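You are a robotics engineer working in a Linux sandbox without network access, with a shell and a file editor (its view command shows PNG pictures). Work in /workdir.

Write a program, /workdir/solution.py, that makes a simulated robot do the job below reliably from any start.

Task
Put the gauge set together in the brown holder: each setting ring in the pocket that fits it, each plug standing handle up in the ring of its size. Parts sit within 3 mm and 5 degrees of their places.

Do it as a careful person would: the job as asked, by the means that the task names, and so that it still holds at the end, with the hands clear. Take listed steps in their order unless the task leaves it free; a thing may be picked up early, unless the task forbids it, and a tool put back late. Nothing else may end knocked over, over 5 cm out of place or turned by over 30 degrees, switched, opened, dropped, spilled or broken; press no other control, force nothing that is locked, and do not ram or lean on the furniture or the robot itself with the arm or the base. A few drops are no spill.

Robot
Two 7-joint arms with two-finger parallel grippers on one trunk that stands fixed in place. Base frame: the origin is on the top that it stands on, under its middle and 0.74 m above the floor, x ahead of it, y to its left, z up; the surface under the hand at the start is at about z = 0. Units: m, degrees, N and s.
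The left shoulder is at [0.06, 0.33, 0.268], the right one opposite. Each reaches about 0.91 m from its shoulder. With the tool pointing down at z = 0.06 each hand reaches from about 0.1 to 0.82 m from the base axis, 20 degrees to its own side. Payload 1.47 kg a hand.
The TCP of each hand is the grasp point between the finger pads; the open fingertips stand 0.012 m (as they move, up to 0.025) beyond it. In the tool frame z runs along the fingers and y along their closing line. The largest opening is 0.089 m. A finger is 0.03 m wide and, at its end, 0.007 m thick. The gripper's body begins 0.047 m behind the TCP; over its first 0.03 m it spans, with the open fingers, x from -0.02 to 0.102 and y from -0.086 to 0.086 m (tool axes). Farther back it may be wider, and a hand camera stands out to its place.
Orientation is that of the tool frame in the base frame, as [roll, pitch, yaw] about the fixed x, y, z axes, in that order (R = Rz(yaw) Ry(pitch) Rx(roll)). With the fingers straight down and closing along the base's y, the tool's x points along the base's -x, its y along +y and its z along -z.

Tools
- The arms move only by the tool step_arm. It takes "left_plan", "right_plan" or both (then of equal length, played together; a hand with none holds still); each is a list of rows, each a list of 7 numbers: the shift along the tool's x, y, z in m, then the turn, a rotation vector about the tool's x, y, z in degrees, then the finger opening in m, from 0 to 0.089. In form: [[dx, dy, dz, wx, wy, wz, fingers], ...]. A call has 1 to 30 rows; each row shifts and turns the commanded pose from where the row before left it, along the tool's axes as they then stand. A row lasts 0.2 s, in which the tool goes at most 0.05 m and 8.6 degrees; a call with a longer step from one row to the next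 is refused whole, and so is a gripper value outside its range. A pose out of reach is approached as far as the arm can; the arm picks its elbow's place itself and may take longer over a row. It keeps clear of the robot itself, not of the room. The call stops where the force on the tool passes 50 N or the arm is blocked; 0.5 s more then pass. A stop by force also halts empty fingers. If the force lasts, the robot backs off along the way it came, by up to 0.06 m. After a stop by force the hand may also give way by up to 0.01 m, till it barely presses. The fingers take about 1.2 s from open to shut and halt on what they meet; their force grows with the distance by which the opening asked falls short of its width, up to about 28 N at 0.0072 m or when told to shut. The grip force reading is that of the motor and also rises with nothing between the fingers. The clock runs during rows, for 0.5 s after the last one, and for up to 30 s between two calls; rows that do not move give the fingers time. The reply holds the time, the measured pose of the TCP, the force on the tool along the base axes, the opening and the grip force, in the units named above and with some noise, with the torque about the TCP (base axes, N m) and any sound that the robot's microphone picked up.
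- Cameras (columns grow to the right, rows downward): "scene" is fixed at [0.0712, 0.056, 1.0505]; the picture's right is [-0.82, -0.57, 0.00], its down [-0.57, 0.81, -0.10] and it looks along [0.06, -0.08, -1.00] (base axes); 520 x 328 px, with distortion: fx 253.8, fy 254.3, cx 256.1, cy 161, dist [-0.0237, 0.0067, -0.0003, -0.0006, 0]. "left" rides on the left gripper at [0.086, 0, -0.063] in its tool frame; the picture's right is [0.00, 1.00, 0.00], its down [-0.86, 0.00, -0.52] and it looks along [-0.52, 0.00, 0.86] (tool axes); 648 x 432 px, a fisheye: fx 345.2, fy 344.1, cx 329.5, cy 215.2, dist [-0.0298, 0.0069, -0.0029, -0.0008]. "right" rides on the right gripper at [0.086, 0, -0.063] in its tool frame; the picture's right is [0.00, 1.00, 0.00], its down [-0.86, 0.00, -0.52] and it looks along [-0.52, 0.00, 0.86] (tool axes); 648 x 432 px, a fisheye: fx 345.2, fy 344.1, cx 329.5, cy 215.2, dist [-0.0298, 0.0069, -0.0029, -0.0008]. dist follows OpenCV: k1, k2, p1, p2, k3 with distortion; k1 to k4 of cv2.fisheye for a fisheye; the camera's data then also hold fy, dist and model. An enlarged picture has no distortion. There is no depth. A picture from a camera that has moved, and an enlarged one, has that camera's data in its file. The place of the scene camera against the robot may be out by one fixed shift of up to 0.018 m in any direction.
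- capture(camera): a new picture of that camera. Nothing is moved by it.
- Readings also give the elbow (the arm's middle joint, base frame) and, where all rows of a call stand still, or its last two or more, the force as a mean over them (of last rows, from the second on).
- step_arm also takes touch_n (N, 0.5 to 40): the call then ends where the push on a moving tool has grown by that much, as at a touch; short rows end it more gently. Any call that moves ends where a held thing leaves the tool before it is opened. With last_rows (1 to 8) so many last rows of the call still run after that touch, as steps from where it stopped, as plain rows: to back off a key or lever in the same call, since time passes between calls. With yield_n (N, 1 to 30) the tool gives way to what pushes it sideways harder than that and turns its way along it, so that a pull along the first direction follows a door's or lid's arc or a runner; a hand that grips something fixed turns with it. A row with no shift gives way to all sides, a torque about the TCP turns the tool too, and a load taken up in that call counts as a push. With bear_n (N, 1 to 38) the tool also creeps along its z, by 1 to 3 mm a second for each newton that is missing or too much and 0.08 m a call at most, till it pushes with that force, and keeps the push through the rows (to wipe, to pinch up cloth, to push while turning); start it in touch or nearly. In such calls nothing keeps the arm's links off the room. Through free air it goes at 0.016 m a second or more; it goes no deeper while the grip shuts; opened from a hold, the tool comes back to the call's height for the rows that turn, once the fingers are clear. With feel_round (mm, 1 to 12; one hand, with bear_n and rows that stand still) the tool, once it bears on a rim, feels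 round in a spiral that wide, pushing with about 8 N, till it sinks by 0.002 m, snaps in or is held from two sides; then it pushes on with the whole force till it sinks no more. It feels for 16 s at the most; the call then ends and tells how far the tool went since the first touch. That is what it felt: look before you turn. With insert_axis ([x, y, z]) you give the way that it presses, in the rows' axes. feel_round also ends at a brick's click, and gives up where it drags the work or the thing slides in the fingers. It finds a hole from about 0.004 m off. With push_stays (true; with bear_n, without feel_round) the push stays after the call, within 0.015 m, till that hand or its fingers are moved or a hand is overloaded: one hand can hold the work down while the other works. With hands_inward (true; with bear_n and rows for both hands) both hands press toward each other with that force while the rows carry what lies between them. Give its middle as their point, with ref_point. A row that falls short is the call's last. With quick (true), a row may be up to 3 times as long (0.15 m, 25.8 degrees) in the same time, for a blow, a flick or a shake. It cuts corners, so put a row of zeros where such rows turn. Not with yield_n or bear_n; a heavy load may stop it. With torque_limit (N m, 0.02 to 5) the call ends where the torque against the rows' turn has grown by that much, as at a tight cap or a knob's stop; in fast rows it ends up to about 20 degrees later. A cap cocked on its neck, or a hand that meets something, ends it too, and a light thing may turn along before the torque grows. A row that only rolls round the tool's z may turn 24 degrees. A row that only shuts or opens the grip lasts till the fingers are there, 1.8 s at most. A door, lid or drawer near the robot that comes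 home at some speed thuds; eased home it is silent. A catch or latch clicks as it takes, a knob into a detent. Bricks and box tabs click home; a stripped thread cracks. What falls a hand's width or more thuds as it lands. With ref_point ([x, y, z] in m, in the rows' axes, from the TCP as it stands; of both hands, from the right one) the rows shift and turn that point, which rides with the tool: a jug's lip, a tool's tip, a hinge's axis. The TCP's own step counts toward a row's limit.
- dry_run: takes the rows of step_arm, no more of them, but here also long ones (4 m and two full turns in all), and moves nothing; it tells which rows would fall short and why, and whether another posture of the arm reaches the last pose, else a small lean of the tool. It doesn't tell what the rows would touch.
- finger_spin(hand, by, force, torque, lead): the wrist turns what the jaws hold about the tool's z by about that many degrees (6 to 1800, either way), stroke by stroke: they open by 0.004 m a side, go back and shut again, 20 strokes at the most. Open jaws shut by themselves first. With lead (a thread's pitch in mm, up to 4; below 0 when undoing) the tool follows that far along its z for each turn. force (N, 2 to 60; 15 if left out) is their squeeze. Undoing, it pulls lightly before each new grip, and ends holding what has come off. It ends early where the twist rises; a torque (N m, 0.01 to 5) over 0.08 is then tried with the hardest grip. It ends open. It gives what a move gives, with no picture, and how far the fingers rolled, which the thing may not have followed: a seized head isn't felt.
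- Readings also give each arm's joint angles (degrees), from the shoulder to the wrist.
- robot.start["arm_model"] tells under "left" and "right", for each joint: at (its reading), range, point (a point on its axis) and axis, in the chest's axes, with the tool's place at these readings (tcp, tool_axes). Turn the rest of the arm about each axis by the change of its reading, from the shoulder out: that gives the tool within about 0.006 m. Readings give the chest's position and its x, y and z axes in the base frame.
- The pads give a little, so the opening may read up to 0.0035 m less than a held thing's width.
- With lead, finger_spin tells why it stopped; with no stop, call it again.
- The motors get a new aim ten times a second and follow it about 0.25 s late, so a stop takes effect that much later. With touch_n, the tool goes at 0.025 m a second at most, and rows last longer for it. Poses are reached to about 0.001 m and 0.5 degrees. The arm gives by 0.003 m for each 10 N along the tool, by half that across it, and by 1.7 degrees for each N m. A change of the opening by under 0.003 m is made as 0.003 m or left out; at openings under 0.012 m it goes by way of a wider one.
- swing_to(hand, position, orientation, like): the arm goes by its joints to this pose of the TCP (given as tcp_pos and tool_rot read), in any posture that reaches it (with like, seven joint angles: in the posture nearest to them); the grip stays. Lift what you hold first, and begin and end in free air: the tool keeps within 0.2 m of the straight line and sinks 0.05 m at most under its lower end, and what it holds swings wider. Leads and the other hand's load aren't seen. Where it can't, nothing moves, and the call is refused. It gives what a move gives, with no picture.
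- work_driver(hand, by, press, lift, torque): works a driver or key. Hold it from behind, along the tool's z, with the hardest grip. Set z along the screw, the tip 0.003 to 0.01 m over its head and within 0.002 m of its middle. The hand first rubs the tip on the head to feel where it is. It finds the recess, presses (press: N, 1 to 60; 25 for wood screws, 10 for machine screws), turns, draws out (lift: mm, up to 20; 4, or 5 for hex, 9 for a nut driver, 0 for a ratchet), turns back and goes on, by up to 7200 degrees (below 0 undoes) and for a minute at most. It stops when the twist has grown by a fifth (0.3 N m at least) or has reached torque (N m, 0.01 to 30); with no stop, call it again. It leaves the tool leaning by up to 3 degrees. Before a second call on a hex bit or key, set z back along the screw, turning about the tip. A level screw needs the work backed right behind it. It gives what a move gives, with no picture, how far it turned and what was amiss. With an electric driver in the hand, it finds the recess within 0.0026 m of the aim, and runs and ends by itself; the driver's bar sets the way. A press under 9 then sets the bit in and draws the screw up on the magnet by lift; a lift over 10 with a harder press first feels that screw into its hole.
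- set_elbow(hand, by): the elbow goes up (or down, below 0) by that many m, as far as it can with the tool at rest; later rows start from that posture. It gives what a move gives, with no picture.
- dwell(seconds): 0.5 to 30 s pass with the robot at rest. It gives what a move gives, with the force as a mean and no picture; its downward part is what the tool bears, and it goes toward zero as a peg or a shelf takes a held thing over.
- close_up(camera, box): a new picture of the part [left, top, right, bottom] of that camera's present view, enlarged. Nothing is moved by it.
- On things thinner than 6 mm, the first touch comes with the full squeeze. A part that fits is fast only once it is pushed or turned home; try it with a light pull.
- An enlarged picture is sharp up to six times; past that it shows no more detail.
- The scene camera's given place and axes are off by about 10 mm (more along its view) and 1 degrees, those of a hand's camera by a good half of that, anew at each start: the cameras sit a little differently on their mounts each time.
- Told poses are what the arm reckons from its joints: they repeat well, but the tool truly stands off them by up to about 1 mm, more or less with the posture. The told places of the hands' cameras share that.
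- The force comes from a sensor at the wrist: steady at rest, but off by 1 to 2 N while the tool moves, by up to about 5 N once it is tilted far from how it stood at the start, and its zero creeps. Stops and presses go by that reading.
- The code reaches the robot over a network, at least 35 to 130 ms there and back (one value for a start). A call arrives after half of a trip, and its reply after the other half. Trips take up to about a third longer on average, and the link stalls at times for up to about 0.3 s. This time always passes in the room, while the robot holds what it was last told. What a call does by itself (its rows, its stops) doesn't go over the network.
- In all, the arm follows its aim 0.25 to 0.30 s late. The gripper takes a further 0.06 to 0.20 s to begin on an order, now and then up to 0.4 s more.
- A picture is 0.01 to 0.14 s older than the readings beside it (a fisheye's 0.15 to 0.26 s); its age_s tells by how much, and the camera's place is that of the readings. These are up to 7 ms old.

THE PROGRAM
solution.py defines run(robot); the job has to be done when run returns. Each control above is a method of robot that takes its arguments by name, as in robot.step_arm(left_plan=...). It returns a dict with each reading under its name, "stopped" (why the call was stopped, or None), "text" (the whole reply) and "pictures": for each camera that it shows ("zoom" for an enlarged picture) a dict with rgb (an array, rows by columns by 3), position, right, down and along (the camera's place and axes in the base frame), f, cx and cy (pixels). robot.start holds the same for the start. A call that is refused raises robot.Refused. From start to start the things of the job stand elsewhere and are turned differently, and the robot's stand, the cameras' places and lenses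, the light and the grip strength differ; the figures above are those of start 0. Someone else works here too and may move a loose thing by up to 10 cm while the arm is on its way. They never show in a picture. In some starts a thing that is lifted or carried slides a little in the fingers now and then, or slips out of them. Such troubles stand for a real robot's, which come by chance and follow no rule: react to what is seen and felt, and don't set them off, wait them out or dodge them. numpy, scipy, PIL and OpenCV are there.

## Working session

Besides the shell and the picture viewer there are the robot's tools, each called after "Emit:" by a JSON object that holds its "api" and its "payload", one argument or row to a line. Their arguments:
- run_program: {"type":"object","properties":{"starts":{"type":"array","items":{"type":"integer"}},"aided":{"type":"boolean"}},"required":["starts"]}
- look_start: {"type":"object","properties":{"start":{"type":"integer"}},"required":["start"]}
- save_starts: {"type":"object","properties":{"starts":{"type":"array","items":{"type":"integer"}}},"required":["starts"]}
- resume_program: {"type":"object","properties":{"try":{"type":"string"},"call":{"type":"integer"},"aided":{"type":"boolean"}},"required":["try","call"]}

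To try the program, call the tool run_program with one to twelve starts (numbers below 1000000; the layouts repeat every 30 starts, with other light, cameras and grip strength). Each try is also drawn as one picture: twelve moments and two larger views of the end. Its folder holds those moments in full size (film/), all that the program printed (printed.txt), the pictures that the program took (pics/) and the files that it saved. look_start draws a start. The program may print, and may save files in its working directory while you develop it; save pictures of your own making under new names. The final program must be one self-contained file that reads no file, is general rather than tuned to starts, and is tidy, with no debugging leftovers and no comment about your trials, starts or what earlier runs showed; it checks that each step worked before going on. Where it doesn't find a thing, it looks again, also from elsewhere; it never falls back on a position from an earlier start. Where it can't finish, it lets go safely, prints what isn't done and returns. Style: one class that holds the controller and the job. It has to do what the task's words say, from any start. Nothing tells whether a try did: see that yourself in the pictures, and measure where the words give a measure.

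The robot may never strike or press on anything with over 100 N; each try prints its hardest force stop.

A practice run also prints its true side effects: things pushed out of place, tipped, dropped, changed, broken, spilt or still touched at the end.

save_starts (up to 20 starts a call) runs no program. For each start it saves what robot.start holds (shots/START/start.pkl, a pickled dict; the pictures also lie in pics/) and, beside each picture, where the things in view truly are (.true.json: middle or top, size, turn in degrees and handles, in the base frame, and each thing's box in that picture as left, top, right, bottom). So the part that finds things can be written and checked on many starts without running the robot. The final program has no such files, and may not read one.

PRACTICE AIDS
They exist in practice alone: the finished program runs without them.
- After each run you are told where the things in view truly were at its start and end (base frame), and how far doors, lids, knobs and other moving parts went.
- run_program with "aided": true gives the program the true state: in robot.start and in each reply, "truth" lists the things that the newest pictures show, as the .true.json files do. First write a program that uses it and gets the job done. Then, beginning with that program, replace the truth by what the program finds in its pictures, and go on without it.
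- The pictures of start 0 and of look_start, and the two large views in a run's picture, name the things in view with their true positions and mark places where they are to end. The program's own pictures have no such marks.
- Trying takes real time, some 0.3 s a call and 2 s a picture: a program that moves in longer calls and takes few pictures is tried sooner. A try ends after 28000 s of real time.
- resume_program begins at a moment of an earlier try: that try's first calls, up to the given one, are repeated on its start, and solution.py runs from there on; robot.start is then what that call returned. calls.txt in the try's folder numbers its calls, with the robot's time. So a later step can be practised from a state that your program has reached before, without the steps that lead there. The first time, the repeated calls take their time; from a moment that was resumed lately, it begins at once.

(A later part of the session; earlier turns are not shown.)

```bash
cd /workdir && sed -n 1,420p dev/p3_job.py
```

```text
    # Finding the parts

    def part(self, kind, size):
        return next(part for part in self.parts if (part.kind, part.size) == (kind, size))

    def plug_places(self):
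        return [middle_of("plug", part.pose) for part in self.parts if part.kind == "plug" and part.pose is not None]

    def is_known(self, seed):
        """Whether a seed is just a part whose place is known, as its view shows it."""
        back = TO_BAND * (seed.kind == "plug")
        sight = unit(seed.middle - back * seed.axis - seed.view.origin)
        marks = [middle_of(part.kind, part.pose) - back * part.pose[1][:, 2]
                 for part in self.parts if part.kind == seed.kind and part.pose is not None]
        return any(np.linalg.norm(np.cross(mark - seed.view.origin, sight)) < 0.014 for mark in marks)

    def look_at(self, seed, others, avoid):
        """Bring a camera to a seed, from a side where no other plug is in line and away from yaws to avoid."""
        yaws = np.arange(0, 360, 20)
        sights = np.c_[np.cos(np.radians(yaws)), np.sin(np.radians(yaws)), 0 * yaws]
        costs = np.zeros(len(yaws))
        for other in others:
            offset = (other - seed.middle) * [1, 1, 0]
            if 0.025 < np.linalg.norm(offset) < 0.12:
                costs[np.linalg.norm(np.cross(sights, offset), axis=1) < 0.028] = 5
        for sight in avoid:
            costs += 6 * (sights @ sight > 0.7)
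        upright_plug = seed.kind == "plug" and seed.axis[2] > 0.9
        for hand in HANDS[::-1] if seed.middle[1] > 0.07 else HANDS:
            self.park(OTHER[hand])
            for pitch in (-18, -5) if upright_plug else (15, 0):
                if self.aim_camera(hand, seed.middle - 0.01 * UP, 0.21, yaws, pitch, costs):
                    avoid.append(unit(self.pose(hand)[1] @ self.camera[hand].along * [1, 1, 0]))
                    return hand
        return None

    def inspect(self, seed, seeds, lost):
        """Pose and size of the part that a seed stands for, or None; adds what else is seen to the seeds."""
        others = self.plug_places() + [s.middle for s in seeds if s.kind == "plug" and s.score > 1.1]
        likely = np.array([1.0 if self.part(seed.kind, size).pose is None else 0.3 for size in SIZES])
        avoid, evidence = [], np.zeros(len(BORES))
        for _ in range(3):
            hand = self.look_at(seed, others, avoid)
            if hand is None:
                return None
            fresh = [s for s in seeds_in(self.overview(hand), seed.kind, lost) if not self.is_known(s)]
            seeds += fresh
            near = [s for s in fresh if np.linalg.norm(s.middle[:2] - seed.middle[:2]) < 0.035]
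            if not near:
                return None
            seed = max(near, key=lambda s: s.score)
            guess = pose_at(seed.kind, seed.middle, align(UP, seed.axis))
            view = self.close_up(hand, outline_of(seed.kind, SIZES[-1], guess, 0.008))
            if seed.kind == "ring":
                fit = measure_ring(view, seed.middle, seed.axis, SIZES, 0.006)
                if fit.share > 0.6:
                    return fit
            else:
                fit = measure_plug(view, seed.middle, seed.axis, likely.argmax(), 0.008)
                middle, axis = middle_of("plug", fit.pose), fit.pose[1][:, 2]
                fits = [measure_plug(view, middle, axis, size, 0.004) if fit.share > 0.4 else fit for size in SIZES]
                shown = np.array([plug_size_evidence(view, fit) * (fit.share > 0.5) for fit in fits])
                if axis[2] < 0.7:   # highlights on a lying head look like the flanks of a thinner one
                    shown[:np.flatnonzero(shown >= 0.3 * shown.max())[-1]] = 0
                evidence += likely * shown
                fit = fits[evidence.argmax()]
                if fit.share > 0.6 and evidence.max() > max(0.1, 1.8 * np.sort(evidence)[-2]):
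                    return fit
            if seed.score < 0.9:
                return None
        return None

    def identify(self, kind, views, least=0.8, lost=()):
        """Inspect the seeds of a kind in the views, down to a least score, until no such part is missing."""
        seeds, spent = [seed for view in views for seed in seeds_in(view, kind, lost)], []
        for _ in range(14):
            seeds = sorted((s for s in seeds if s.score > least and self.wall_gap(s.middle) > 0 and not self.is_known(s)
                            and all(np.linalg.norm(s.middle[:2] - place[:2]) > 0.022 for place in spent)),
                           key=lambda s: s.score)
            if not seeds or all(part.pose is not None for part in self.parts if part.kind == kind):
                return
            seed = seeds.pop()
            fit = self.inspect(seed, seeds, lost)
            spent.append(middle_of(kind, fit.pose) if fit else seed.middle)
            if fit and not self.part(kind, fit.size).done:
                self.note_pose(self.part(kind, fit.size), fit.pose)

    def note_pose(self, part, pose):
        """Keep a part's pose; its first place is taken out of the map of other things. A raised plug is in its stand."""
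        part.pose = pose
        if part.last_seen is None:
            in_stand = part.kind == "plug" and pose[0][2] > STAND_FLOOR / 2
            inside = self.footprint(part, 0.05 if in_stand else 0.008)
            self.terrain[inside] = np.minimum(self.terrain[inside], STAND_TOP * in_stand)

    def survey(self):
        """Find the holder, calibrate both cameras on it, and find the parts."""
        views = []
        for attempt in range(3):
            views += self.scan("right", attempt)
            self.pockets = self.find_pockets(views)
            if self.pockets is not None:
                break
        else:
            raise RuntimeError("the holder was not found")
        self.calibrate("right", views)
        left = self.scan("left")
        self.calibrate("left", left)
        self.terrain[:] = CLUTTER_HEIGHT
        for view in views + left:
            self.chart(view)
        for kind in ("ring", "plug"):
            self.identify(kind, views + left)

    def lookouts(self, near):
        """Sets of views, each with the least score of a seed worth a look: round a place, then all over the table."""
        avoid = []
        for attempt, least in enumerate((1.1, 0.8, 0.8)):
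            for _ in range(0 if near is None else 2):
                hand = self.look_at(Record(kind="ring", middle=np.r_[near[:2], 0.12]), [], avoid)
                if hand:
                    yield [self.overview(hand)], least
            for hand in HANDS[::-1] if near is not None and near[1] > 0.07 else HANDS:
                yield self.scan(hand, attempt), least

    def search(self, part):
        for views, least in self.lookouts(part.last_seen):
            self.identify(part.kind, views, least, lost=[part.size])
            if part.pose is not None:
                return
        part.tries += TRIES // 2
        raise RuntimeError("it was not found")

    # Planning grasps

    def seat(self, part):
        return np.r_[self.pockets[part.size], POCKET_FLOOR]

    @staticmethod
    def grasps(part):
        """Groups of grasps of a part, cheapest first. With those that are not for standing it up, a lying plug is shifted."""
        axes, plug, lying = part.pose[1], part.kind == "plug", tilt_of(part.pose[1]) > 45
        width = HANDLE_FLATS[part.size] if plug else RING_DIAMETERS[part.size]
        lean = align(UP, axes[:, 2])
        for pitch, cost in PITCHES["lying" if lying else part.kind]:
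            first = np.sign(pitch) * lean[2] if lying else axes[:, 0] @ lean
            group = []
            for step in range(1 if lying else 24):
                tool = lean @ tool_axes(yaw_of(first) + 15 * step, pitch)
                awkward = (0, 3, 6, 3)[step % 4] * plug + 30 * abs(tool[2, 1])
                group.append(Record(axes=tool, along=0.055, width=width, stands=True, cost=cost + awkward))
            yield group
        holds = ((0, 0.055, width), (0, 0.012, BORES[part.size]), (90, PLUG_HEIGHT / 2, PLUG_HEIGHT))
        for pitch, cost in PITCHES["shifted"] if lying else ():
            yield [Record(axes=tool_axes(yaw_of(axes[:, 2]) + yaw + back, pitch), along=along, width=across,
                          stands=False, cost=cost) for yaw, along, across in holds for back in (0, 180)]

    @staticmethod
    def grasp_pose(part, grasp):
        """Where the tool takes a part, with the fingertips clear of what it rests on or will be set into."""
        foot, axis, axes = part.pose[0], part.pose[1][:, 2], grasp.axes
        if part.kind == "ring":
            tips = foot + (HOLDER_TOP - POCKET_FLOOR + 0.0017 + 0.015 * abs(axis @ axes[:, 0])) * axis
        else:
            point = foot + grasp.along * axis
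            tips = point + 0.015 * axes[:, 2]
            if tilt_of(part.pose[1]) > 45:
                tips[2] = max(point[2] - 0.009, 0.002) + 0.015 * abs(axes[2, 0])
        return tips + grasp.aside * np.cross(axes[:, 1], UP) - fingertip(grasp.width) * axes[:, 2], axes

    def appraise(self, part, options):
        """Give options a hover point, and make them dearer the closer the hand comes to other things."""
        heights = self.heights(part)
        maps = [ndimage.maximum_filter(heights, size) for size in (1, 3, 5, 9)]
        for option in options:
            position, axes = option.pose
            placed = position + self.hand_points(option.opening) @ axes.T
            option.cost += np.dot([np.clip(self.overlap(m, placed).max() / 0.004, 0, 1) for m in maps], (35, 8, 3, 1.5))
            lift = SWING_HEIGHT - min(placed[:, 2].min(), part.pose[0][2] if part.pose else POCKET_FLOOR)
            option.hover = position + lift * UP - max(lift - 0.07, 0) * axes[:, 2] * [1, 1, 0]
            for arm in self.arms.values():
                away = (option.hover - arm.points[0]) * [1, 1, 0]
                option.hover += max(0.2 - np.linalg.norm(away), 0) * unit(unit(away) + [0.7, 0, 0])
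        return options

    def pick_options(self, part, grasps):
        """Options for rank(): each grasp with its cheapest approach or, after a first try, with all of them."""
        options = [Record(**{**vars(grasp), "cost": grasp.cost + cost}, opening=min(grasp.width + room, OPEN), aside=aside)
                   for grasp in grasps for room, aside, cost in APPROACHES]
        for option in options:
            option.pose = self.grasp_pose(part, option)
        self.appraise(part, options)
        if part.plans:
            return options
        return [min(options[i:i + len(APPROACHES)], key=lambda option: option.cost)
                for i in range(0, len(options), len(APPROACHES))]

    def place_options(self, part, grasp, grip, foot):
        """Options for rank(): ways to stand a part upright on a spot, given its pose in the tool's frame."""
        level = align(tool_axes(0) @ grip[1][:, 2], UP) @ tool_axes(0)
        orientations = [turn(yaw * UP) @ level for yaw in np.radians(np.arange(0, 360, 15))]
        return self.appraise(part, [Record(pose=(foot - axes @ grip[0], axes), opening=grasp.width + RELEASE, cost=0)
                                    for axes in orientations])

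    @staticmethod
    def seen_from(tool, pose):
        """A pose in the frame of the tool."""
        return (pose[0] - tool[0]) @ tool[1], tool[1].T @ pose[1]

    @staticmethod
    def distrust(part, plan):
        """Extra cost of a grasp that is like those already tried on a part where it now is."""
        cost = 0
        for old in part.plans:
            if np.linalg.norm(old.pose[0] - plan.pose[0]) < 0.03:
                agreement = np.sum(old.pose[1] * plan.pose[1], axis=0)
                same_way = old.hand == plan.hand and wrist_turn(old.posture) == wrist_turn(plan.posture)
                cost += np.dot(BLAME[old.outcome], [same_way, agreement.min() > 0.98, abs(agreement[1]) > 0.9])
        return cost

    def plan_grasp(self, part):
        """The best grasp of a part, or None; it is direct if the same hand can go on to seat the part."""
        best = None
        for grasps in self.grasps(part):
            if best and best.cost < min(grasp.cost for grasp in grasps) + 3:
                break
            options = self.pick_options(part, grasps)
            for hand in HANDS:
                picks, places = self.rank(hand, options), []
                if picks and picks[0].stands:
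                    grip = self.seen_from(picks[0].pose, part.pose)
                    places = self.rank(hand, self.place_options(part, picks[0], grip, self.seat(part)), moving=False)
                for pick in picks:
                    onward = [place.cost + 0.3 * np.linalg.norm(place.posture - pick.posture) for place in places
                              if wrist_turn(place.posture) == wrist_turn(pick.posture)]
                    pick.direct = min(onward, default=np.inf) < DETOUR_COST
                    pick.cost += min(onward + [DETOUR_COST]) + self.distrust(part, pick)
                    if best is None or pick.cost < best.cost:
                        best = pick
        return best

    # Handling a part

    def lifted(self, hand, pose, height):
        """A pose raised until the lowest point of hand and load is at a height."""
        return pose[0] + max(height + self.lowest_point(hand, pose[1]) - pose[0][2], 0) * UP, pose[1]

    def measure(self, hand, part, pose, floor, reach):
        """Fit a part to a close view of a pose that it may have."""
        view = self.close_up(hand, outline_of(part.kind, part.size, pose, reach + 0.002))
        middle = middle_of(part.kind, pose)
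        if part.kind == "ring":
            return measure_ring(view, middle, pose[1][:, 2], [part.size], reach, floor)
        return measure_plug(view, middle, pose[1][:, 2], part.size, reach)

    def remeasure(self, hand, part):
        """Measure a part again where it is believed to be; it counts as missing if it isn't there."""
        fit = self.measure(hand, part, part.pose, 0.0, 0.01)
        if fit.share < 0.5:
            self.lose(part, middle_of(part.kind, part.pose))
            raise RuntimeError("it is no longer where it was")
        part.pose = fit.pose

    @staticmethod
    def lose(part, place):
        part.pose, part.last_seen, part.done = None, place, False

    def holds(self, hand):
        part = self.load[hand]
        return part is not None and -0.004 < self.state[f"{hand}_width"] - part.grasp.width < 0.004

    def reach_for(self, part):
        """Bring an open hand over a part; returns the plan that is followed."""
        for _ in range(6):
            plan = self.plan_grasp(part)
            if plan is None:
                break
            part.plans.append(plan)
            hand, plan.outcome = plan.hand, "unreached"
            self.park(OTHER[hand])
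            above = self.lifted(hand, plan.pose, CLEAR_HEIGHT)
            if self.travel(hand, (plan.hover, plan.pose[1]), plan.posture) and self.in_reach(hand, above, plan.pose):
                self.opening[hand] = plan.opening
                self.go(hand, above)
                return plan
        raise RuntimeError("no hand can reach it")

    def feel_down(self, plan, goal):
        """Go gently to a grasp; a touch just short of it comes from what the part rests on."""
        touched = self.move(plan.hand, goal, step=0.005, touch_n=4)
        position, axes = self.pose(plan.hand)
        if np.linalg.norm(position - goal[0]) > 0.006:
            plan.outcome = "obstructed" if touched else "unreached"
            raise RuntimeError("a finger met something on the way down" if touched else "the arm does not get down to it")
        if touched:
            self.go(plan.hand, (position + 0.0015 * UP, axes))

    def pick(self, part):
        """Take a part; returns the plan that was followed. A plug that is only shifted counts as upright as it lies."""
        plan = part.grasp = self.reach_for(part)
        hand = plan.hand
        self.remeasure(hand, part)
        goal = self.grasp_pose(part, plan)
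        self.go(hand, self.lifted(hand, goal, CLEAR_HEIGHT))
        self.feel_down(plan, goal)
        self.remeasure(hand, part)
        goal = self.grasp_pose(part, plan)
        if np.linalg.norm(goal[0] - self.pose(hand)[0]) > 0.001:
            self.feel_down(plan, goal)
        outline = outline_of(part.kind, part.size, part.pose)
        stance = part.pose if plan.stands else (np.r_[outline[:, :2].mean(axis=0), outline[:, 2].min()], np.eye(3))
        self.load[hand], part.grip = part, squared(part.kind, self.seen_from(self.pose(hand), stance))
        self.set_fingers(hand, 0.0)
        if not self.holds(hand):
            plan.outcome = "obstructed"
            raise RuntimeError("the fingers did not close on it")
        part.pose, plan.outcome = None, "held"
        return plan

    def measure_grip(self, hand, view):
        """Find the held part in a close view: as it was last, or slid and turned in the fingers."""
        part, (position, axes) = self.load[hand], view.tool
        middle = position + axes @ middle_of(part.kind, part.grip)

        def best_fit(leans, slack):
            guesses = [pose_at(part.kind, middle, axes @ turn([0, lean, 0]) @ part.grip[1] @ turn(spin * UP))
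                       for lean in np.radians(leans) for spin in (HANDLE_SPINS if part.kind == "plug" else [0])]
            return fit_pose(view, part.kind, part.size, guesses, slack, 0.012, held=True)

        firm, slid = best_fit([0], HELD_SLACK), best_fit([0, -7, 7, -15, 15, -24, 24], SLID_SLACK)
        fit = slid if slid.quality > firm.quality + 0.08 else firm
        if fit.quality > 0.45:
            part.grip = self.seen_from(view.tool, fit.pose)
        return fit

    def held_outline(self, hand, margin):
        part, (position, axes) = self.load[hand], self.pose(hand)
        return position + outline_of(part.kind, part.size, part.grip, margin) @ axes.T

    def upright_at(self, hand, foot):
        """The tool pose nearest the present one that stands the held part upright on a spot."""
        grip, axes = self.load[hand].grip, self.aim[hand][1]
        axes = align(axes @ grip[1][:, 2], UP) @ axes
        return foot - axes @ grip[0], axes

    def foot_height(self, hand):
        position, axes = self.pose(hand)
        return (position + axes @ self.load[hand].grip[0])[2]

    def low_path(self, hand, option):
        """Poses that lead just clear of all things to above an option, turning either way round, or None."""
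        (position, axes), (goal, goal_axes) = self.aim[hand], self.lifted(hand, option.pose, CLEAR_HEIGHT)
        short = np.radians((yaw_of(goal_axes[:, 1]) - yaw_of(axes[:, 1]) + 180) % 360 - 180)
        for yaw in (short, short - np.copysign(2 * np.pi, short)):
            rest = rotvec_of(axes.T @ turn(-yaw * UP) @ goal_axes)
            poses = [(position + t * (goal - position), turn(t * yaw * UP) @ axes @ turn(t * rest)) for t in np.arange(1, 9) / 8]
            path = [self.lifted(hand, pose, CLEAR_HEIGHT) for pose in poses]
            q = self.joints(hand)[None]
            limit = max(self.posture_cost(hand, np.vstack([q, option.posture]))) + 6
            for pose in path:
                q, reached = self.inverse(hand, pose[0][None], pose[1][None], q)
                if not (reached and self.posture_cost(hand, q) < limit):
                    break
            else:
                if self.in_reach(hand, *path, option.pose):
                    return path
        return None

    def carry(self, hand, foot):
        """Bring the held part upright over a spot: low and slowly, so that it can't fall far, or else with a swing."""
        part = self.load[hand]
        self.rise(hand, CLEAR_HEIGHT)
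        options = [option for option in self.rank(hand, self.place_options(part, part.grasp, part.grip, foot))
                   if wrist_turn(option.posture) == wrist_turn(self.joints(hand))]
        for option in options:
            if option.cost < options[0].cost + 6 and (path := self.low_path(hand, option)):
                self.go(hand, *path, step=0.025)
                return True
        for option in options[:6]:
            above = self.lifted(hand, option.pose, CLEAR_HEIGHT)
            if self.travel(hand, (option.hover, option.pose[1]), option.posture) and self.in_reach(hand, above, option.pose):
                self.go(hand, above, step=0.025)
                return True
        return False

    def sight_seat(self, hand, part):
        """Measure the held part and the place that it goes to in one picture; returns that place."""
        seat = self.seat(part)
        view = self.close_up(hand, np.vstack([self.held_outline(hand, 0.008),
                                              outline_of("ring", part.size, (seat, np.eye(3)), 0.004)]))
        self.measure_grip(hand, view)
        if part.kind == "ring":
            rim = self.pocket_rim(view, seat, POCKET_RADII[part.size], 0.004)
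            return np.r_[rim.middle[:2], POCKET_FLOOR] if rim else seat
        ring = self.part("ring", part.size)
        fit = measure_ring(view, seat + RING_HEIGHT * UP, UP, [part.size], 0.004, POCKET_FLOOR)
        if self.sits(ring, fit):
            return np.r_[fit.pose[0][:2], POCKET_FLOOR]
        if ring.doubted:
            return seat
        ring.doubted, ring.done = True, False
        raise RuntimeError("its ring does not seem to sit right")

    def insert(self, hand, part):
        """Lower the held part into its place. If it catches, press lightly, and then feel round for the opening."""
        rim = HOLDER_TOP if part.kind == "ring" else POCKET_FLOOR + RING_HEIGHT
        home = POCKET_FLOOR + (0.002 if part.kind == "ring" else 0.004)
        for attempt in range(3):
            seat = self.sight_seat(hand, part)
            over = np.r_[seat[:2], rim + 0.012]
            self.go(hand, self.upright_at(hand, over), step=0.02)
            if part.kind == "ring" or (self.camera[hand].offset - part.grip[0]) @ part.grip[1][:, 2] > PLUG_HEIGHT:
                self.measure_grip(hand, self.close_up(hand, self.held_outline(hand, 0.01)))
                self.go(hand, self.upright_at(hand, over))
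            self.move(hand, self.upright_at(hand, seat - 0.005 * UP), step=0.002, touch_n=3)
            for feeling in ({}, {"feel_round": 4 + attempt}):
                if self.holds(hand) and self.foot_height(hand) > home:
                    self.press_down(hand, **feeling)
            if not self.holds(hand):
```

```bash
cd /workdir && sed -n '421,$p' dev/p3_job.py; cat dev/trace.py dev/drop.py
```

```text
                raise RuntimeError("it slipped out of the fingers")
            if self.foot_height(hand) <= home:
                return
            self.rise(hand, CLEAR_HEIGHT)
        raise RuntimeError("it does not go in")

    def release(self, hand):
        """Let go of the held part and draw the hand up."""
        part, (position, axes) = self.load[hand], self.pose(hand)
        self.set_fingers(hand, self.state[f"{hand}_width"] + RELEASE)
        part.pose, self.load[hand] = (position + axes @ part.grip[0], axes @ part.grip[1]), None
        if not part.grasp.stands:
            self.lose(part, part.pose[0])
        self.rise(hand, CLEAR_HEIGHT)
        self.set_fingers(hand, OPEN)

    def sits(self, part, fit):
        """Whether a fit shows a part upright on the floor of its pocket. One of a ring's two edges may be hidden."""
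        offset = fit.pose[0] - self.seat(part)
        share = max(fit.shares) if part.kind == "ring" else fit.share
        return share > 0.5 and np.linalg.norm(offset[:2]) < 0.004 and abs(offset[2]) < 0.003 and tilt_of(fit.pose[1]) < 3

    def confirm(self, part, hand=None):
        """Check that a part is in its place: from where a hand is, then from other sides."""
        seated = (self.seat(part), np.eye(3))
        seed, avoid = Record(kind=part.kind, middle=middle_of(part.kind, seated), axis=UP), []
        for look in range(3):
            if look or hand is None:
                hand = self.look_at(seed, self.plug_places(), avoid)
            if hand and self.sits(part, self.measure(hand, part, seated, POCKET_FLOOR, 0.006)):
                part.pose, part.done = seated, True
                return True
        self.lose(part, seated[0])
        return False

    def free_spot(self, near):
        """The foot of a free place on the bare table, close to a point."""
        room = ndimage.distance_transform_edt(self.heights() == 0) * CELL
        grid = level_grid(MAP_X, MAP_Y, 0.0)
        cost = np.linalg.norm(grid[..., :2] - near[:2], axis=-1) + 10 * np.clip(0.08 - room, 0, None)
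        return grid[np.unravel_index(cost.argmin(), cost.shape)]

    def put_down(self, hand, spot):
        """Lower the held part onto a spot under the hand and let go of it."""
        if self.load[hand].grasp.stands:
            self.measure_grip(hand, self.close_up(hand, self.held_outline(hand, 0.01)))
        self.go(hand, self.upright_at(hand, spot + 0.02 * UP), step=0.02)
        self.move(hand, self.upright_at(hand, spot - 0.01 * UP), step=0.002, touch_n=2)
        self.release(hand)

    def set_aside(self, hand):
        """Stand the held part on a free place, if possible on one that both hands reach."""
        for near in ([0.38, 0.03 * SIDE[hand]], [0.36, 0.2 * SIDE[hand]], self.pose(hand)[0]):
            spot = self.free_spot(np.array(near))
            if self.carry(hand, spot):
                return self.put_down(hand, spot)
        raise RuntimeError("there is no free place within reach")

    def assemble(self, part):
        """One attempt to bring a part from wherever it is to its place."""
        if part.pose is not None and np.linalg.norm(part.pose[0] - self.seat(part)) < 0.005 and self.confirm(part):
            return
        if part.pose is None:
            self.search(part)
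        plan = self.pick(part)
        if not (plan.direct and self.carry(plan.hand, self.seat(part))):
            return self.set_aside(plan.hand)
        self.insert(plan.hand, part)
        self.release(plan.hand)
        if not self.confirm(part, plan.hand):
            raise RuntimeError("it does not sit right")

    def recover(self, hand):
        """After a failed step: put down what is held, or note that it is lost, and lift the hand."""
        part = self.load[hand]
        if self.holds(hand):
            self.set_aside(hand)
        elif part:
            position, axes = self.pose(hand)
            self.lose(part, position + axes @ part.grip[0])
            self.load[hand] = None
            self.set_fingers(hand, part.grasp.opening)
        self.rise(hand, CLEAR_HEIGHT)

    def let_go(self, hand):
        """The last resort for a held part: straight down until it rests on something."""
        position, axes = self.aim[hand]
        for _ in range(3):
            if self.foot_height(hand) < 0.002 or self.move(hand, (position - self.foot_height(hand) * UP, axes), step=0.005, touch_n=2):
                break
        self.release(hand)

    def attempt(self, topic, step, *arguments):
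        """Run a step; tell what went wrong if it fails."""
        try:
            step(*arguments)
        except self.troubles as trouble:
            print(f"Trouble with {topic}: {trouble}.")
            return False
        return True

    def free_hands(self):
        for hand in HANDS:
            topic = f"the {hand} hand"
            if not any(self.attempt(topic, self.recover, hand) for _ in range(2)) and self.load[hand]:
                self.attempt(topic, self.let_go, hand)

    @staticmethod
    def name(part):
        return f"the {BORES[part.size] * 1000:.0f} mm {part.kind}"

    def next_part(self):
        """The first part that is still worth a try; a plug has to wait for its ring."""
        return next((part for part in self.parts if not part.done and part.tries < TRIES
                     and (part.kind == "ring" or self.part("ring", part.size).done)), None)

    def final_check(self):
        """Look at each pair once more, since later work may have disturbed it."""
        for size in SIZES:
            ring, plug = self.part("ring", size), self.part("plug", size)
            if ring.done:
                self.confirm(plug if plug.done else ring)

    def run(self):
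        if any(self.attempt("the survey", self.survey) for _ in range(2)):
            while self.next_part():
                while part := self.next_part():
                    part.tries += 1
                    if not self.attempt(self.name(part), self.assemble, part):
                        self.free_hands()
                self.attempt("the final check", self.final_check)
        for hand in HANDS:
            self.attempt(f"the {hand} hand", self.park, hand)
        missing = [self.name(part) for part in self.parts if not part.done]
        print(f"Not in place: {', '.join(missing)}." if missing else "All rings and plugs are in place.")


def run(robot):
    GaugeSetJob(robot).run()


import pickle, time, traceback
_T=open('trace.txt','w'); _LOG={'views':[]}; _S=Record(n=0,truth=[],time=0,depth=0,job=None)
np.set_printoptions(suppress=True,linewidth=200)
def _p(*a): print(f'{_S.n:3d} {_S.time:6.1f}','  '*_S.depth,*a,file=_T,flush=True)
def _mm(v): return np.round(np.asarray(v)*1000,1).tolist()
class Spy:
    def __init__(s,robot): s.r=robot; s.start=robot.start; s.Refused=robot.Refused
    def __getattr__(s,name):
        f=getattr(s.r,name)
        def g(**k):
            _S.n+=1
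            try: r=f(**k)
            except s.Refused as e:
                _p('REFUSED',name,str(e)[:160],np.round(k.get('position',0),3),np.round(k.get('like',0))); raise
            _S.time=r.get('time',_S.time)
            if name in('capture','close_up'): _S.truth=r.get('truth') or []
            if name=='dry_run' and 'every row' not in r['text']: _p('dry',r['text'][:230].replace('\n',' '))
            if name in('step_arm','swing_to'):
                h=k.get('hand') or ('left' if 'left_plan' in k else 'right')
                opt={a:b for a,b in k.items() if a in('touch_n','feel_round','bear_n')}
                snd=[l for l in r['text'].split('\n') if 'sound' in l.lower() or 'heard' in l.lower()]
                far=name=='swing_to' and np.abs(np.array(r[h+'_joint angles'])-k['like']).max()>20
                if r['stopped'] or opt or snd or far: _p(name,h,opt,_mm(r[h+'_tcp_pos']),'F',r[h+'_contact_force'],'w',r[h+'_width'],(r['stopped'] or '').split('; the commanded')[0][14:],snd,(np.round(k['like']),r[h+'_joint angles']) if far else '')
            return r
        return g
def _err(kind,pose,truth):
    c=pose[0]+pose[1][:,2]*(0.009 if kind=='ring' else 0.035)
    T=[t for t in truth if kind in t['name']]
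    s=f'at {_mm(pose[0])} tilt {tilt_of(pose[1]):.1f}'
    if not T: return s
    t=min(T,key=lambda t:np.linalg.norm(c-t['centre']))
    return s+f" err {_mm(c-t['centre'])} true tilt {t['tilt']} size {t['size'][:2]}"
def _fit(f): return 'None' if f is None else f'{f.kind}{f.size} q{f.quality:.2f} sh{np.round(f.shares,2)} '+_err(f.kind,f.pose,_S.truth)
def _wrap(name,before=None,after=None):
    f=getattr(GaugeSetJob,name)
    def g(self,*a,**k):
        if before: _p(name,before(self,*a,**k)); _S.depth+=1
        try: r=f(self,*a,**k)
        except RuntimeError as e:
            if before: _p('!!',e)
            raise
        finally:
            if before: _S.depth-=1
        if after: _p(name,'->',after(self,r,*a,**k))
        return r
    setattr(GaugeSetJob,name,g)
_mv=GaugeSetJob.make_view
def _make_view(self,hand,picture):
    v=_mv(self,hand,picture); v.truth=_S.truth; v.n=_S.n; v.width=self.state[f'{hand}_width']
    v.light=Record(**{**vars(v),'rgb':None,'features':{},'hidden':np.packbits(v.hidden)}); _LOG['views'].append(v.light); return v
GaugeSetJob.make_view=_make_view
_mr,_mp,_pe=measure_ring,measure_plug,plug_size_evidence
def measure_ring(v,*a,**k): f=_mr(v,*a,**k); v.light.fit=f; _p('measure',_fit(f)); return f
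def measure_plug(v,*a,**k): f=_mp(v,*a,**k); v.light.fit=f; _p('measure',_fit(f)); return f
def plug_size_evidence(*a): e=_pe(*a); _p('evidence',a[1].size,np.round(e,2)); return e
_fp=fit_pose
def fit_pose(v,*a,**k): f=_fp(v,*a,**k); _S.prev=_S.last; _S.last=f; return f
_S.last=None
_wrap('calibrate',after=lambda j,r,h,v:f'{h} {_mm(j.mount[h][:3])} {np.round(np.degrees(j.mount[h][3:]),2)} {_mm(j.pockets)} {j.table.front:.3f} {j.table.right:.3f}')
_wrap('inspect',before=lambda j,s,*a:f'{s.kind} {s.score:.2f} {_mm(s.middle)} {np.round(s.axis,1)}')
_wrap('assemble',before=lambda j,p:j.name(p))
_wrap('search',before=lambda j,p:p.last_seen)
_wrap('plan_grasp',after=lambda j,r,p:r and f"{r.hand} cost {r.cost:.1f} direct {r.direct} stands {r.stands} w {r.width:.3f} open {r.opening:.3f} aside {r.aside} z {np.round(r.axes[:,2],2)} q {np.round(np.degrees(r.posture))}")
_wrap('recover',before=lambda j,*a:'')
_wrap('set_aside',before=lambda j,h:h)
_wrap('let_go',before=lambda j,h:h)
_wrap('final_check',before=lambda j:'')
_wrap('pick',after=lambda j,r,p:f"{r.hand} cost {r.cost:.1f} direct {r.direct} q {np.round(np.degrees(j.joints(r.hand)))} w {j.state[r.hand+'_width']} grip {_mm(p.grip[0])}")
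def _mg(j,f,h,v):
    v.light.fit=f; g=j.load[h].grip
    return f'[{"firm" if f is _S.prev else "SLID"} {_S.prev.quality:.2f} {_S.last.quality:.2f}] '+_fit(f)+f' grip {_mm(g[0])} axis {np.round(np.degrees(g[1][:2,2]),1)}'
_wrap('measure_grip',after=_mg)
_wrap('low_path',after=lambda j,r,h,o:f'{r is not None} {o.cost:.1f} {np.round(np.degrees(o.posture))}')
_wrap('carry',after=lambda j,r,h,f:f'{r} q {np.round(np.degrees(j.joints(h)))}')
_wrap('sight_seat',after=lambda j,r,h,p:f'{_mm(r-j.seat(p))}')
_wrap('insert',after=lambda j,r,h,p:f'foot {j.foot_height(h)*1000:.1f}')
_wrap('sits',after=lambda j,r,p,f:f'{r} off {_mm(f.pose[0]-j.seat(p))}')
def run(robot):
    j=GaugeSetJob(Spy(robot)); t=time.time()
    try: j.run()
    finally:
        _LOG.update(mount=j.mount,pockets=j.pockets,terrain=j.terrain,table=j.table)
        pickle.dump(_LOG,open('log.pkl','wb'))
        _p('real',time.time()-t,'cpu',time.process_time(),'rss',__import__('resource').getrusage(0).ru_maxrss//1024)

_carry=GaugeSetJob.carry
def _drop_carry(self,hand,foot):
    part=self.load[hand]
    if not hasattr(self,'rng'): self.rng=np.random.default_rng(int(abs(self.pockets[0,1]+self.mount['left'][0])*1e6))
    if not getattr(part,'dropped',False) and part.kind in DROP:
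        part.dropped=True
        mode=self.rng.choice(3)
        self.rise(hand, CLEAR_HEIGHT)
        if mode==2: _carry(self,hand,foot+np.r_[self.rng.normal(0,0.008,2),0])
        if mode==1: _carry(self,hand,(foot+self.pose(hand)[0])/2*[1,1,0]+[0.04,0,0])
        p,a=self.aim[hand]
        self.move(hand,(p,a@turn([0,self.rng.normal(0,0.15),0])))
        self.set_fingers(hand, part.grasp.width+0.012); self.set_fingers(hand,0)
        _p('TEST DROP',mode,_mm(self.pose(hand)[0]))
        raise RuntimeError('test drop')
    return _carry(self,hand,foot)
GaugeSetJob.carry=_drop_carry
DROP=('plug','ring')
```

Emit:
{"api": "run_program", "payload": {
  "starts": [105,117,116,122,124,126,113,130,110,111],
  "aided": true
}}

```text
start 105: the program ran to its end; ended at 679 s after 507 calls; force stops 0; side effects: none; picture: runs/024_start105/film.png
truly, at the start (base frame, m): setting ring middle [0.38, 0.33, 0.009], turned 148.0 degrees; setting plug middle [0.254, -0.259, 0.043], turned -78.0 degrees; setting ring middle [0.3, 0.295, 0.009], turned 92.0 degrees; setting plug middle [0.275, -0.357, 0.043], turned -78.0 degrees; setting ring middle [0.058, 0.213, 0.009], turned 60.0 degrees; setting plug middle [0.244, -0.214, 0.043], turned -78.0 degrees; setting ring middle [0.322, 0.407, 0.009], turned -117.0 degrees; setting plug middle [0.358, -0.075, 0.035], turned 74.0 degrees; setting ring middle [0.34, 0.194, 0.009], turned -81.0 degrees; setting plug middle [0.315, -0.135, 0.035], turned 88.0 degrees; stock tub middle [0.55, 0.175, 0.03], turned -87.0 degrees; inner link middle [0.34, 0.55, 0.015], turned -94.0 degrees; inner link middle [0.41, 0.61, 0.015], turned -88.0 degrees; outer plate middle [0.265, 0.549, 0.022], turned -90.0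 degrees; inner link middle [0.34, 0.67, 0.015], turned -87.0 degrees; outer plate middle [0.205, 0.549, 0.022], turned -90.0 degrees
truly, at the end (base frame, m): setting ring middle [0.225, 0.164, 0.021], turned 103.0 degrees; setting plug middle [0.225, 0.165, 0.047], turned -16.0 degrees; setting ring middle [0.225, 0.11, 0.021], turned 47.0 degrees; setting plug middle [0.225, 0.11, 0.047], turned -29.0 degrees; setting ring middle [0.225, 0.048, 0.021], turned -135.0 degrees; setting plug middle [0.225, 0.048, 0.047], turned -75.0 degrees; setting ring middle [0.225, -0.018, 0.021], turned 154.0 degrees; setting plug middle [0.225, -0.018, 0.047], turned 75.0 degrees; setting ring middle [0.224, -0.092, 0.021], turned -109.0 degrees; setting plug middle [0.224, -0.093, 0.047], turned 75.0 degrees
All rings and plugs are in place.

start 117: the program ran to its end; ended at 684 s after 553 calls; force stops 0; side effects: none; picture: runs/024_start117/film.png
truly, at the start (base frame, m): setting ring middle [0.331, 0.099, 0.009], turned -37.0 degrees; setting plug middle [0.33, -0.372, 0.043], turned -92.0 degrees; setting ring middle [0.138, -0.015, 0.009], turned -50.0 degrees; setting plug middle [0.327, -0.472, 0.043], turned -92.0 degrees; setting ring middle [0.401, -0.186, 0.009], turned -126.0 degrees; setting plug middle [0.332, -0.326, 0.043], turned -92.0 degrees; setting ring middle [0.323, 0.168, 0.009], turned 100.0 degrees; setting plug middle [0.508, -0.275, 0.035], turned -97.0 degrees; setting ring middle [0.365, -0.023, 0.009], turned 178.0 degrees; setting plug middle [0.151, -0.375, 0.035], turned 2.0 degrees; stock tub middle [0.55, 0.025, 0.03], turned -87.0 degrees; gauge stand middle [0.328, -0.422, 0.012], turned -92.0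 degrees; inner link middle [0.34, 0.4, 0.015], turned -94.0 degrees; outer plate middle [0.265, 0.399, 0.022], turned -90.0 degrees; inner link middle [0.41, 0.46, 0.015], turned -88.0 degrees
truly, at the end (base frame, m): setting ring middle [0.226, 0.014, 0.021], turned -49.0 degrees; setting plug middle [0.226, 0.014, 0.047], turned -30.0 degrees; setting ring middle [0.225, -0.041, 0.021], turned 34.0 degrees; setting plug middle [0.226, -0.041, 0.047], turned -15.0 degrees; setting ring middle [0.225, -0.102, 0.021], turned -97.0 degrees; setting plug middle [0.226, -0.102, 0.047], turned -60.0 degrees; setting ring middle [0.225, -0.169, 0.021], turned 56.0 degrees; setting plug middle [0.226, -0.169, 0.047], turned -60.0 degrees; setting ring middle [0.225, -0.242, 0.021], turned 146.0 degrees; setting plug middle [0.225, -0.242, 0.047], turned 15.0 degrees
Trouble with the 8 mm ring: the right hand did not arrive: stopped in row 5 (right hand): the held thing left the tool; the commanded pose is now the measured one.
Trouble with the 25 mm plug: the right hand did not arrive: stopped in row 1 (right hand): the arm was blocked (arm near the robot's body); the commanded pose is now the measured one.
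Trouble with the right hand: the right hand did not arrive: stopped in row 20 (right hand): the held thing left the tool; the commanded pose is now the measured one.
All rings and plugs are in place.

start 116: the program ran to its end; ended at 612 s after 463 calls; force stops 0; side effects: none; picture: runs/024_start116/film.png
truly, at the start (base frame, m): setting ring middle [0.313, 0.129, 0.009], turned -130.0 degrees; setting plug middle [0.306, -0.253, 0.043], turned -104.0 degrees; setting ring middle [0.379, 0.222, 0.009], turned -14.0 degrees; setting plug middle [0.282, -0.35, 0.043], turned -104.0 degrees; setting ring middle [0.355, -0.039, 0.009], turned 7.0 degrees; setting plug middle [0.317, -0.208, 0.043], turned -104.0 degrees; setting ring middle [0.079, 0.166, 0.009], turned 139.0 degrees; setting plug middle [0.466, -0.217, 0.035], turned 148.0 degrees; setting ring middle [0.196, 0.292, 0.009], turned 16.0 degrees; setting plug middle [0.141, -0.451, 0.035], turned 94.0 degrees; stock tub middle [0.5, 0.075, 0.03], turned -87.0 degrees; inner link middle [0.36, 0.51, 0.015], turned -88.0 degrees; inner link middle [0.29, 0.45, 0.015], turned -94.0 degrees; outer plate middle [0.215, 0.449, 0.022], turned -90.0 degrees; inner link middle [0.29, 0.57, 0.015], turned -87.0 degrees; outer plate middle [0.215, 0.561, 0.022], turned -90.0 degrees
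truly, at the end (base frame, m): setting ring middle [0.175, 0.065, 0.021], turned -160.0 degrees; setting plug middle [0.175, 0.065, 0.047], turned -60.0 degrees; setting ring middle [0.175, 0.009, 0.021], turned -74.0 degrees; setting plug middle [0.175, 0.009, 0.047], turned -29.0 degrees; setting ring middle [0.175, -0.052, 0.021], turned -9.0 degrees; setting plug middle [0.175, -0.052, 0.047], turned -60.0 degrees; setting ring middle [0.174, -0.119, 0.021], turned 162.0 degrees; setting plug middle [0.175, -0.119, 0.047], turned -179.0 degrees; setting ring middle [0.174, -0.193, 0.021], turned 135.0 degrees; setting plug middle [0.174, -0.193, 0.047], turned -165.0 degrees
All rings and plugs are in place.

start 122: the program ran to its end; ended at 635 s after 487 calls; force stops 0; side effects: none; picture: runs/024_start122/film.png
truly, at the start (base frame, m): setting ring middle [0.34, 0.203, 0.009], turned -4.0 degrees; setting plug middle [0.45, -0.38, 0.043], turned -54.0 degrees; setting ring middle [0.484, -0.054, 0.009], turned 94.0 degrees; setting plug middle [0.508, -0.461, 0.043], turned -54.0 degrees; setting ring middle [0.437, 0.066, 0.009], turned 25.0 degrees; setting plug middle [0.423, -0.342, 0.043], turned -54.0 degrees; setting ring middle [0.258, 0.176, 0.009], turned -86.0 degrees; setting plug middle [0.408, -0.125, 0.035], turned 25.0 degrees; setting ring middle [0.16, 0.222, 0.009], turned 44.0 degrees; setting plug middle [0.291, -0.584, 0.035], turned 148.0 degrees; outer plate middle [0.315, 0.399, 0.022], turned -90.0 degrees; inner link middle [0.39, 0.4, 0.015], turned -94.0 degrees; outer plate middle [0.255, 0.399, 0.022], turned -90.0 degrees; stock tub middle [0.6, 0.025, 0.03], turned -87.0 degrees; inner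 link middle [0.46, 0.46, 0.015], turned -88.0 degrees; plate rest middle [0.285, 0.455, 0.01], turned -90.0 degrees
truly, at the end (base frame, m): setting ring middle [0.275, 0.014, 0.021], turned -35.0 degrees; setting plug middle [0.275, 0.014, 0.047], turned 15.0 degrees; setting ring middle [0.276, -0.041, 0.021], turned 123.0 degrees; setting plug middle [0.276, -0.041, 0.047], turned 30.0 degrees; setting ring middle [0.275, -0.102, 0.021], turned -10.0 degrees; setting plug middle [0.275, -0.102, 0.047], turned 0.0 degrees; setting ring middle [0.275, -0.168, 0.021], turned -98.0 degrees; setting plug middle [0.275, -0.168, 0.047], turned 45.0 degrees; setting ring middle [0.275, -0.242, 0.021], turned 134.0 degrees; setting plug middle [0.275, -0.242, 0.047], turned -150.0 degrees
Trouble with the 16 mm ring: it is no longer where it was.
All rings and plugs are in place.

start 124: the program ran to its end; ended at 709 s after 532 calls; force stops 0; side effects: none; picture: runs/024_start124/film.png
truly, at the start (base frame, m): setting ring middle [0.243, 0.161, 0.009], turned -81.0 degrees; setting plug middle [0.308, -0.402, 0.043], turned -82.0 degrees; setting ring middle [0.383, 0.08, 0.009], turned 117.0 degrees; setting plug middle [0.321, -0.501, 0.043], turned -82.0 degrees; setting ring middle [0.39, 0.001, 0.009], turned 157.0 degrees; setting plug middle [0.301, -0.356, 0.043], turned -82.0 degrees; setting ring middle [0.075, 0.142, 0.009], turned -149.0 degrees; setting plug middle [0.48, -0.344, 0.035], turned -141.0 degrees; setting ring middle [0.105, 0.032, 0.009], turned 151.0 degrees; setting plug middle [0.12, -0.503, 0.035], turned -47.0 degrees; inner link middle [0.34, 0.4, 0.015], turned -94.0 degrees; stock tub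 middle [0.55, 0.025, 0.03], turned -87.0 degrees; outer plate middle [0.265, 0.399, 0.022], turned -90.0 degrees; inner link middle [0.41, 0.46, 0.015], turned -88.0 degrees; outer plate middle [0.205, 0.399, 0.022], turned -90.0 degrees; plate rest middle [0.235, 0.455, 0.01], turned -90.0 degrees
truly, at the end (base frame, m): setting ring middle [0.225, 0.014, 0.021], turned -81.0 degrees; setting plug middle [0.225, 0.014, 0.047], turned -2.0 degrees; setting ring middle [0.225, -0.042, 0.021], turned 91.0 degrees; setting plug middle [0.225, -0.042, 0.047], turned 15.0 degrees; setting ring middle [0.226, -0.102, 0.021], turned 142.0 degrees; setting plug middle [0.226, -0.102, 0.047], turned 0.0 degrees; setting ring middle [0.226, -0.168, 0.021], turned -134.0 degrees; setting plug middle [0.226, -0.168, 0.047], turned -105.0 degrees; setting ring middle [0.225, -0.242, 0.021], turned -143.0 degrees; setting plug middle [0.225, -0.242, 0.047], turned 45.0 degrees
Trouble with the 25 mm ring: the left hand did not arrive: stopped in row 6 (left hand): the held thing left the tool; the commanded pose is now the measured one.
Trouble with the 25 mm ring: the left hand did not arrive: stopped in row 5 (left hand): the held thing left the tool; the commanded pose is now the measured one.
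All rings and plugs are in place.

start 126: the program ran to its end; ended at 589 s after 461 calls; force stops 0; side effects: none; picture: runs/024_start126/film.png
truly, at the start (base frame, m): setting ring middle [0.4, 0.036, 0.009], turned 173.0 degrees; setting plug middle [0.373, -0.451, 0.043], turned -92.0 degrees; setting ring middle [0.143, -0.009, 0.009], turned 59.0 degrees; setting plug middle [0.369, -0.551, 0.043], turned -92.0 degrees; setting ring middle [0.312, 0.083, 0.009], turned 149.0 degrees; setting plug middle [0.375, -0.405, 0.043], turned -92.0 degrees; setting ring middle [0.387, -0.104, 0.009], turned -90.0 degrees; setting plug middle [0.188, -0.307, 0.035], turned -135.0 degrees; setting ring middle [0.352, 0.174, 0.009], turned 37.0 degrees; setting plug middle [0.473, -0.478, 0.035], turned -2.0 degrees; inner link middle [0.39, 0.35, 0.015], turned -94.0 degrees; outer plate middle [0.315, 0.349, 0.022], turned -90.0 degrees; stock tub middle [0.6, -0.025, 0.03], turned -87.0 degrees; inner link middle [0.46, 0.41, 0.015], turned -88.0 degrees; outer plate middle [0.255, 0.349, 0.022], turned -90.0 degrees; plate rest middle [0.285, 0.405, 0.01], turned -90.0 degrees
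truly, at the end (base frame, m): setting ring middle [0.275, -0.035, 0.021], turned 157.0 degrees; setting plug middle [0.276, -0.035, 0.047], turned -30.0 degrees; setting ring middle [0.275, -0.091, 0.021], turned 59.0 degrees; setting plug middle [0.275, -0.091, 0.047], turned -15.0 degrees; setting ring middle [0.276, -0.152, 0.021], turned 134.0 degrees; setting plug middle [0.276, -0.152, 0.047], turned -60.0 degrees; setting ring middle [0.275, -0.219, 0.021], turned -120.0 degrees; setting plug middle [0.275, -0.219, 0.047], turned -135.0 degrees; setting ring middle [0.276, -0.292, 0.021], turned 22.0 degrees; setting plug middle [0.276, -0.292, 0.047], turned 45.0 degrees
All rings and plugs are in place.

start 113: the program ran to its end; ended at 629 s after 499 calls; force stops 0; side effects: none; picture: runs/024_start113/film.png
truly, at the start (base frame, m): setting ring middle [0.393, 0.267, 0.009], turned -169.0 degrees; setting plug middle [0.365, -0.393, 0.043], turned -86.0 degrees; setting ring middle [0.447, 0.107, 0.009], turned 171.0 degrees; setting plug middle [0.373, -0.492, 0.043], turned -86.0 degrees; setting ring middle [0.069, 0.088, 0.009], turned -44.0 degrees; setting plug middle [0.362, -0.347, 0.043], turned -86.0 degrees; setting ring middle [0.4, -0.149, 0.009], turned -56.0 degrees; setting plug middle [0.187, -0.298, 0.035], turned 163.0 degrees; setting ring middle [0.248, 0.18, 0.009], turned 84.0 degrees; setting plug middle [0.501, -0.357, 0.035], turned 94.0 degrees; stock tub middle [0.6, 0.025, 0.03], turned -87.0 degrees; outer plate middle [0.315, 0.399, 0.022], turned -90.0 degrees; outer plate middle [0.255, 0.399, 0.022], turned -90.0 degrees; inner link middle [0.39, 0.4, 0.015], turned -94.0 degrees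; plate rest middle [0.285, 0.455, 0.01], turned -90.0 degrees; inner link middle [0.46, 0.46, 0.015], turned -88.0 degrees
truly, at the end (base frame, m): setting ring middle [0.275, 0.014, 0.021], turned 146.0 degrees; setting plug middle [0.275, 0.014, 0.047], turned -31.0 degrees; setting ring middle [0.275, -0.041, 0.021], turned 142.0 degrees; setting plug middle [0.276, -0.041, 0.047], turned -15.0 degrees; setting ring middle [0.275, -0.102, 0.021], turned -14.0 degrees; setting plug middle [0.276, -0.101, 0.047], turned -45.0 degrees; setting ring middle [0.275, -0.169, 0.021], turned -128.0 degrees; setting plug middle [0.275, -0.169, 0.047], turned 180.0 degrees; setting ring middle [0.276, -0.242, 0.021], turned 54.0 degrees; setting plug middle [0.275, -0.242, 0.047], turned 105.0 degrees
Trouble with the 20 mm ring: the right hand did not arrive: stopped in row 5 (right hand): the held thing left the tool; the commanded pose is now the measured one.
All rings and plugs are in place.

start 130: the program ran to its end; ended at 625 s after 511 calls; force stops 0; side effects: none; picture: runs/024_start130/film.png
truly, at the start (base frame, m): setting ring middle [0.321, 0.022, 0.009], turned -115.0 degrees; setting plug middle [0.177, -0.434, 0.043], turned -88.0 degrees; setting ring middle [0.237, 0.134, 0.009], turned 75.0 degrees; setting plug middle [0.179, -0.534, 0.043], turned -88.0 degrees; setting ring middle [0.329, -0.179, 0.009], turned -49.0 degrees; setting plug middle [0.175, -0.388, 0.043], turned -88.0 degrees; setting ring middle [0.252, 0.209, 0.009], turned -160.0 degrees; setting plug middle [0.26, -0.226, 0.035], turned -121.0 degrees; setting ring middle [0.313, -0.086, 0.009], turned -48.0 degrees; setting plug middle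 [0.426, -0.447, 0.035], turned 141.0 degrees; stock tub middle [0.5, 0.025, 0.03], turned -87.0 degrees; inner link middle [0.29, 0.4, 0.015], turned -94.0 degrees; outer plate middle [0.215, 0.399, 0.022], turned -90.0 degrees
truly, at the end (base frame, m): setting ring middle [0.175, 0.014, 0.021], turned -100.0 degrees; setting plug middle [0.175, 0.014, 0.047], turned 151.0 degrees; setting ring middle [0.175, -0.041, 0.021], turned 57.0 degrees; setting plug middle [0.175, -0.041, 0.047], turned 29.0 degrees; setting ring middle [0.175, -0.101, 0.021], turned -19.0 degrees; setting plug middle [0.175, -0.101, 0.047], turned -59.0 degrees; setting ring middle [0.175, -0.17, 0.021], turned -175.0 degrees; setting plug middle [0.175, -0.17, 0.047], turned -120.0 degrees; setting ring middle [0.175, -0.242, 0.021], turned -78.0 degrees; setting plug middle [0.175, -0.242, 0.047], turned 120.0 degrees
All rings and plugs are in place.

start 110: the program ran to its end; ended at 585 s after 469 calls; force stops 0; side effects: none; picture: runs/024_start110/film.png
truly, at the start (base frame, m): setting ring middle [0.381, -0.059, 0.009], turned -154.0 degrees; setting plug middle [0.436, -0.304, 0.043], turned -89.0 degrees; setting ring middle [0.33, -0.129, 0.009], turned 13.0 degrees; setting plug middle [0.437, -0.404, 0.043], turned -89.0 degrees; setting ring middle [0.442, -0.129, 0.009], turned -104.0 degrees; setting plug middle [0.436, -0.258, 0.043], turned -89.0 degrees; setting ring middle [0.018, 0.103, 0.009], turned -83.0 degrees; setting plug middle [0.37, -0.337, 0.035], turned -31.0 degrees; setting ring middle [0.336, 0.148, 0.009], turned 90.0 degrees; setting plug middle [0.357, -0.43, 0.035], turned 51.0 degrees; stock tub middle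 [0.55, 0.075, 0.03], turned -87.0 degrees; gauge stand middle [0.437, -0.354, 0.012], turned -89.0 degrees; inner link middle [0.34, 0.45, 0.015], turned -94.0 degrees; outer plate middle [0.265, 0.449, 0.022], turned -90.0 degrees
truly, at the end (base frame, m): setting ring middle [0.225, 0.064, 0.021], turned -124.0 degrees; setting plug middle [0.225, 0.064, 0.047], turned -44.0 degrees; setting ring middle [0.225, 0.01, 0.021], turned 73.0 degrees; setting plug middle [0.225, 0.01, 0.047], turned -16.0 degrees; setting ring middle [0.226, -0.052, 0.021], turned -75.0 degrees; setting plug middle [0.226, -0.052, 0.047], turned -45.0 degrees; setting ring middle [0.226, -0.119, 0.021], turned 67.0 degrees; setting plug middle [0.226, -0.119, 0.047], turned 0.0 degrees; setting ring middle [0.226, -0.192, 0.021], turned 60.0 degrees; setting plug middle [0.226, -0.192, 0.047], turned 90.0 degrees
All rings and plugs are in place.

start 111: the program ran to its end; ended at 626 s after 502 calls; force stops 0; side effects: none; picture: runs/024_start111/film.png
truly, at the start (base frame, m): setting ring middle [0.066, -0.064, 0.009], turned -61.0 degrees; setting plug middle [0.372, -0.522, 0.043], turned -97.0 degrees; setting ring middle [0.164, 0.109, 0.009], turned 5.0 degrees; setting plug middle [0.361, -0.622, 0.043], turned -97.0 degrees; setting ring middle [0.491, 0.013, 0.009], turned -112.0 degrees; setting plug middle [0.377, -0.477, 0.043], turned -97.0 degrees; setting ring middle [0.19, -0.165, 0.009], turned 51.0 degrees; setting plug middle [0.357, -0.24, 0.035], turned 95.0 degrees; setting ring middle [0.324, -0.021, 0.009], turned 179.0 degrees; setting plug middle [0.474, -0.437, 0.035], turned -5.0 degrees; inner link middle [0.39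, 0.25, 0.015], turned -94.0 degrees; outer plate middle [0.315, 0.249, 0.022], turned -90.0 degrees; inner link middle [0.46, 0.31, 0.015], turned -88.0 degrees; stock tub middle [0.6, -0.125, 0.03], turned -87.0 degrees; gauge stand middle [0.366, -0.572, 0.012], turned -97.0 degrees; outer plate middle [0.255, 0.249, 0.022], turned -90.0 degrees
truly, at the end (base frame, m): setting ring middle [0.275, -0.136, 0.021], turned -45.0 degrees; setting plug middle [0.275, -0.136, 0.047], turned -30.0 degrees; setting ring middle [0.276, -0.191, 0.021], turned -10.0 degrees; setting plug middle [0.276, -0.191, 0.047], turned -75.0 degrees; setting ring middle [0.275, -0.252, 0.021], turned -124.0 degrees; setting plug middle [0.275, -0.253, 0.047], turned -60.0 degrees; setting ring middle [0.276, -0.32, 0.021], turned -25.0 degrees; setting plug middle [0.276, -0.32, 0.047], turned 75.0 degrees; setting ring middle [0.276, -0.392, 0.021], turned 134.0 degrees; setting plug middle [0.276, -0.392, 0.047], turned 0.0 degrees
Trouble with the 8 mm plug: it is no longer where it was.
All rings and plugs are in place.
```

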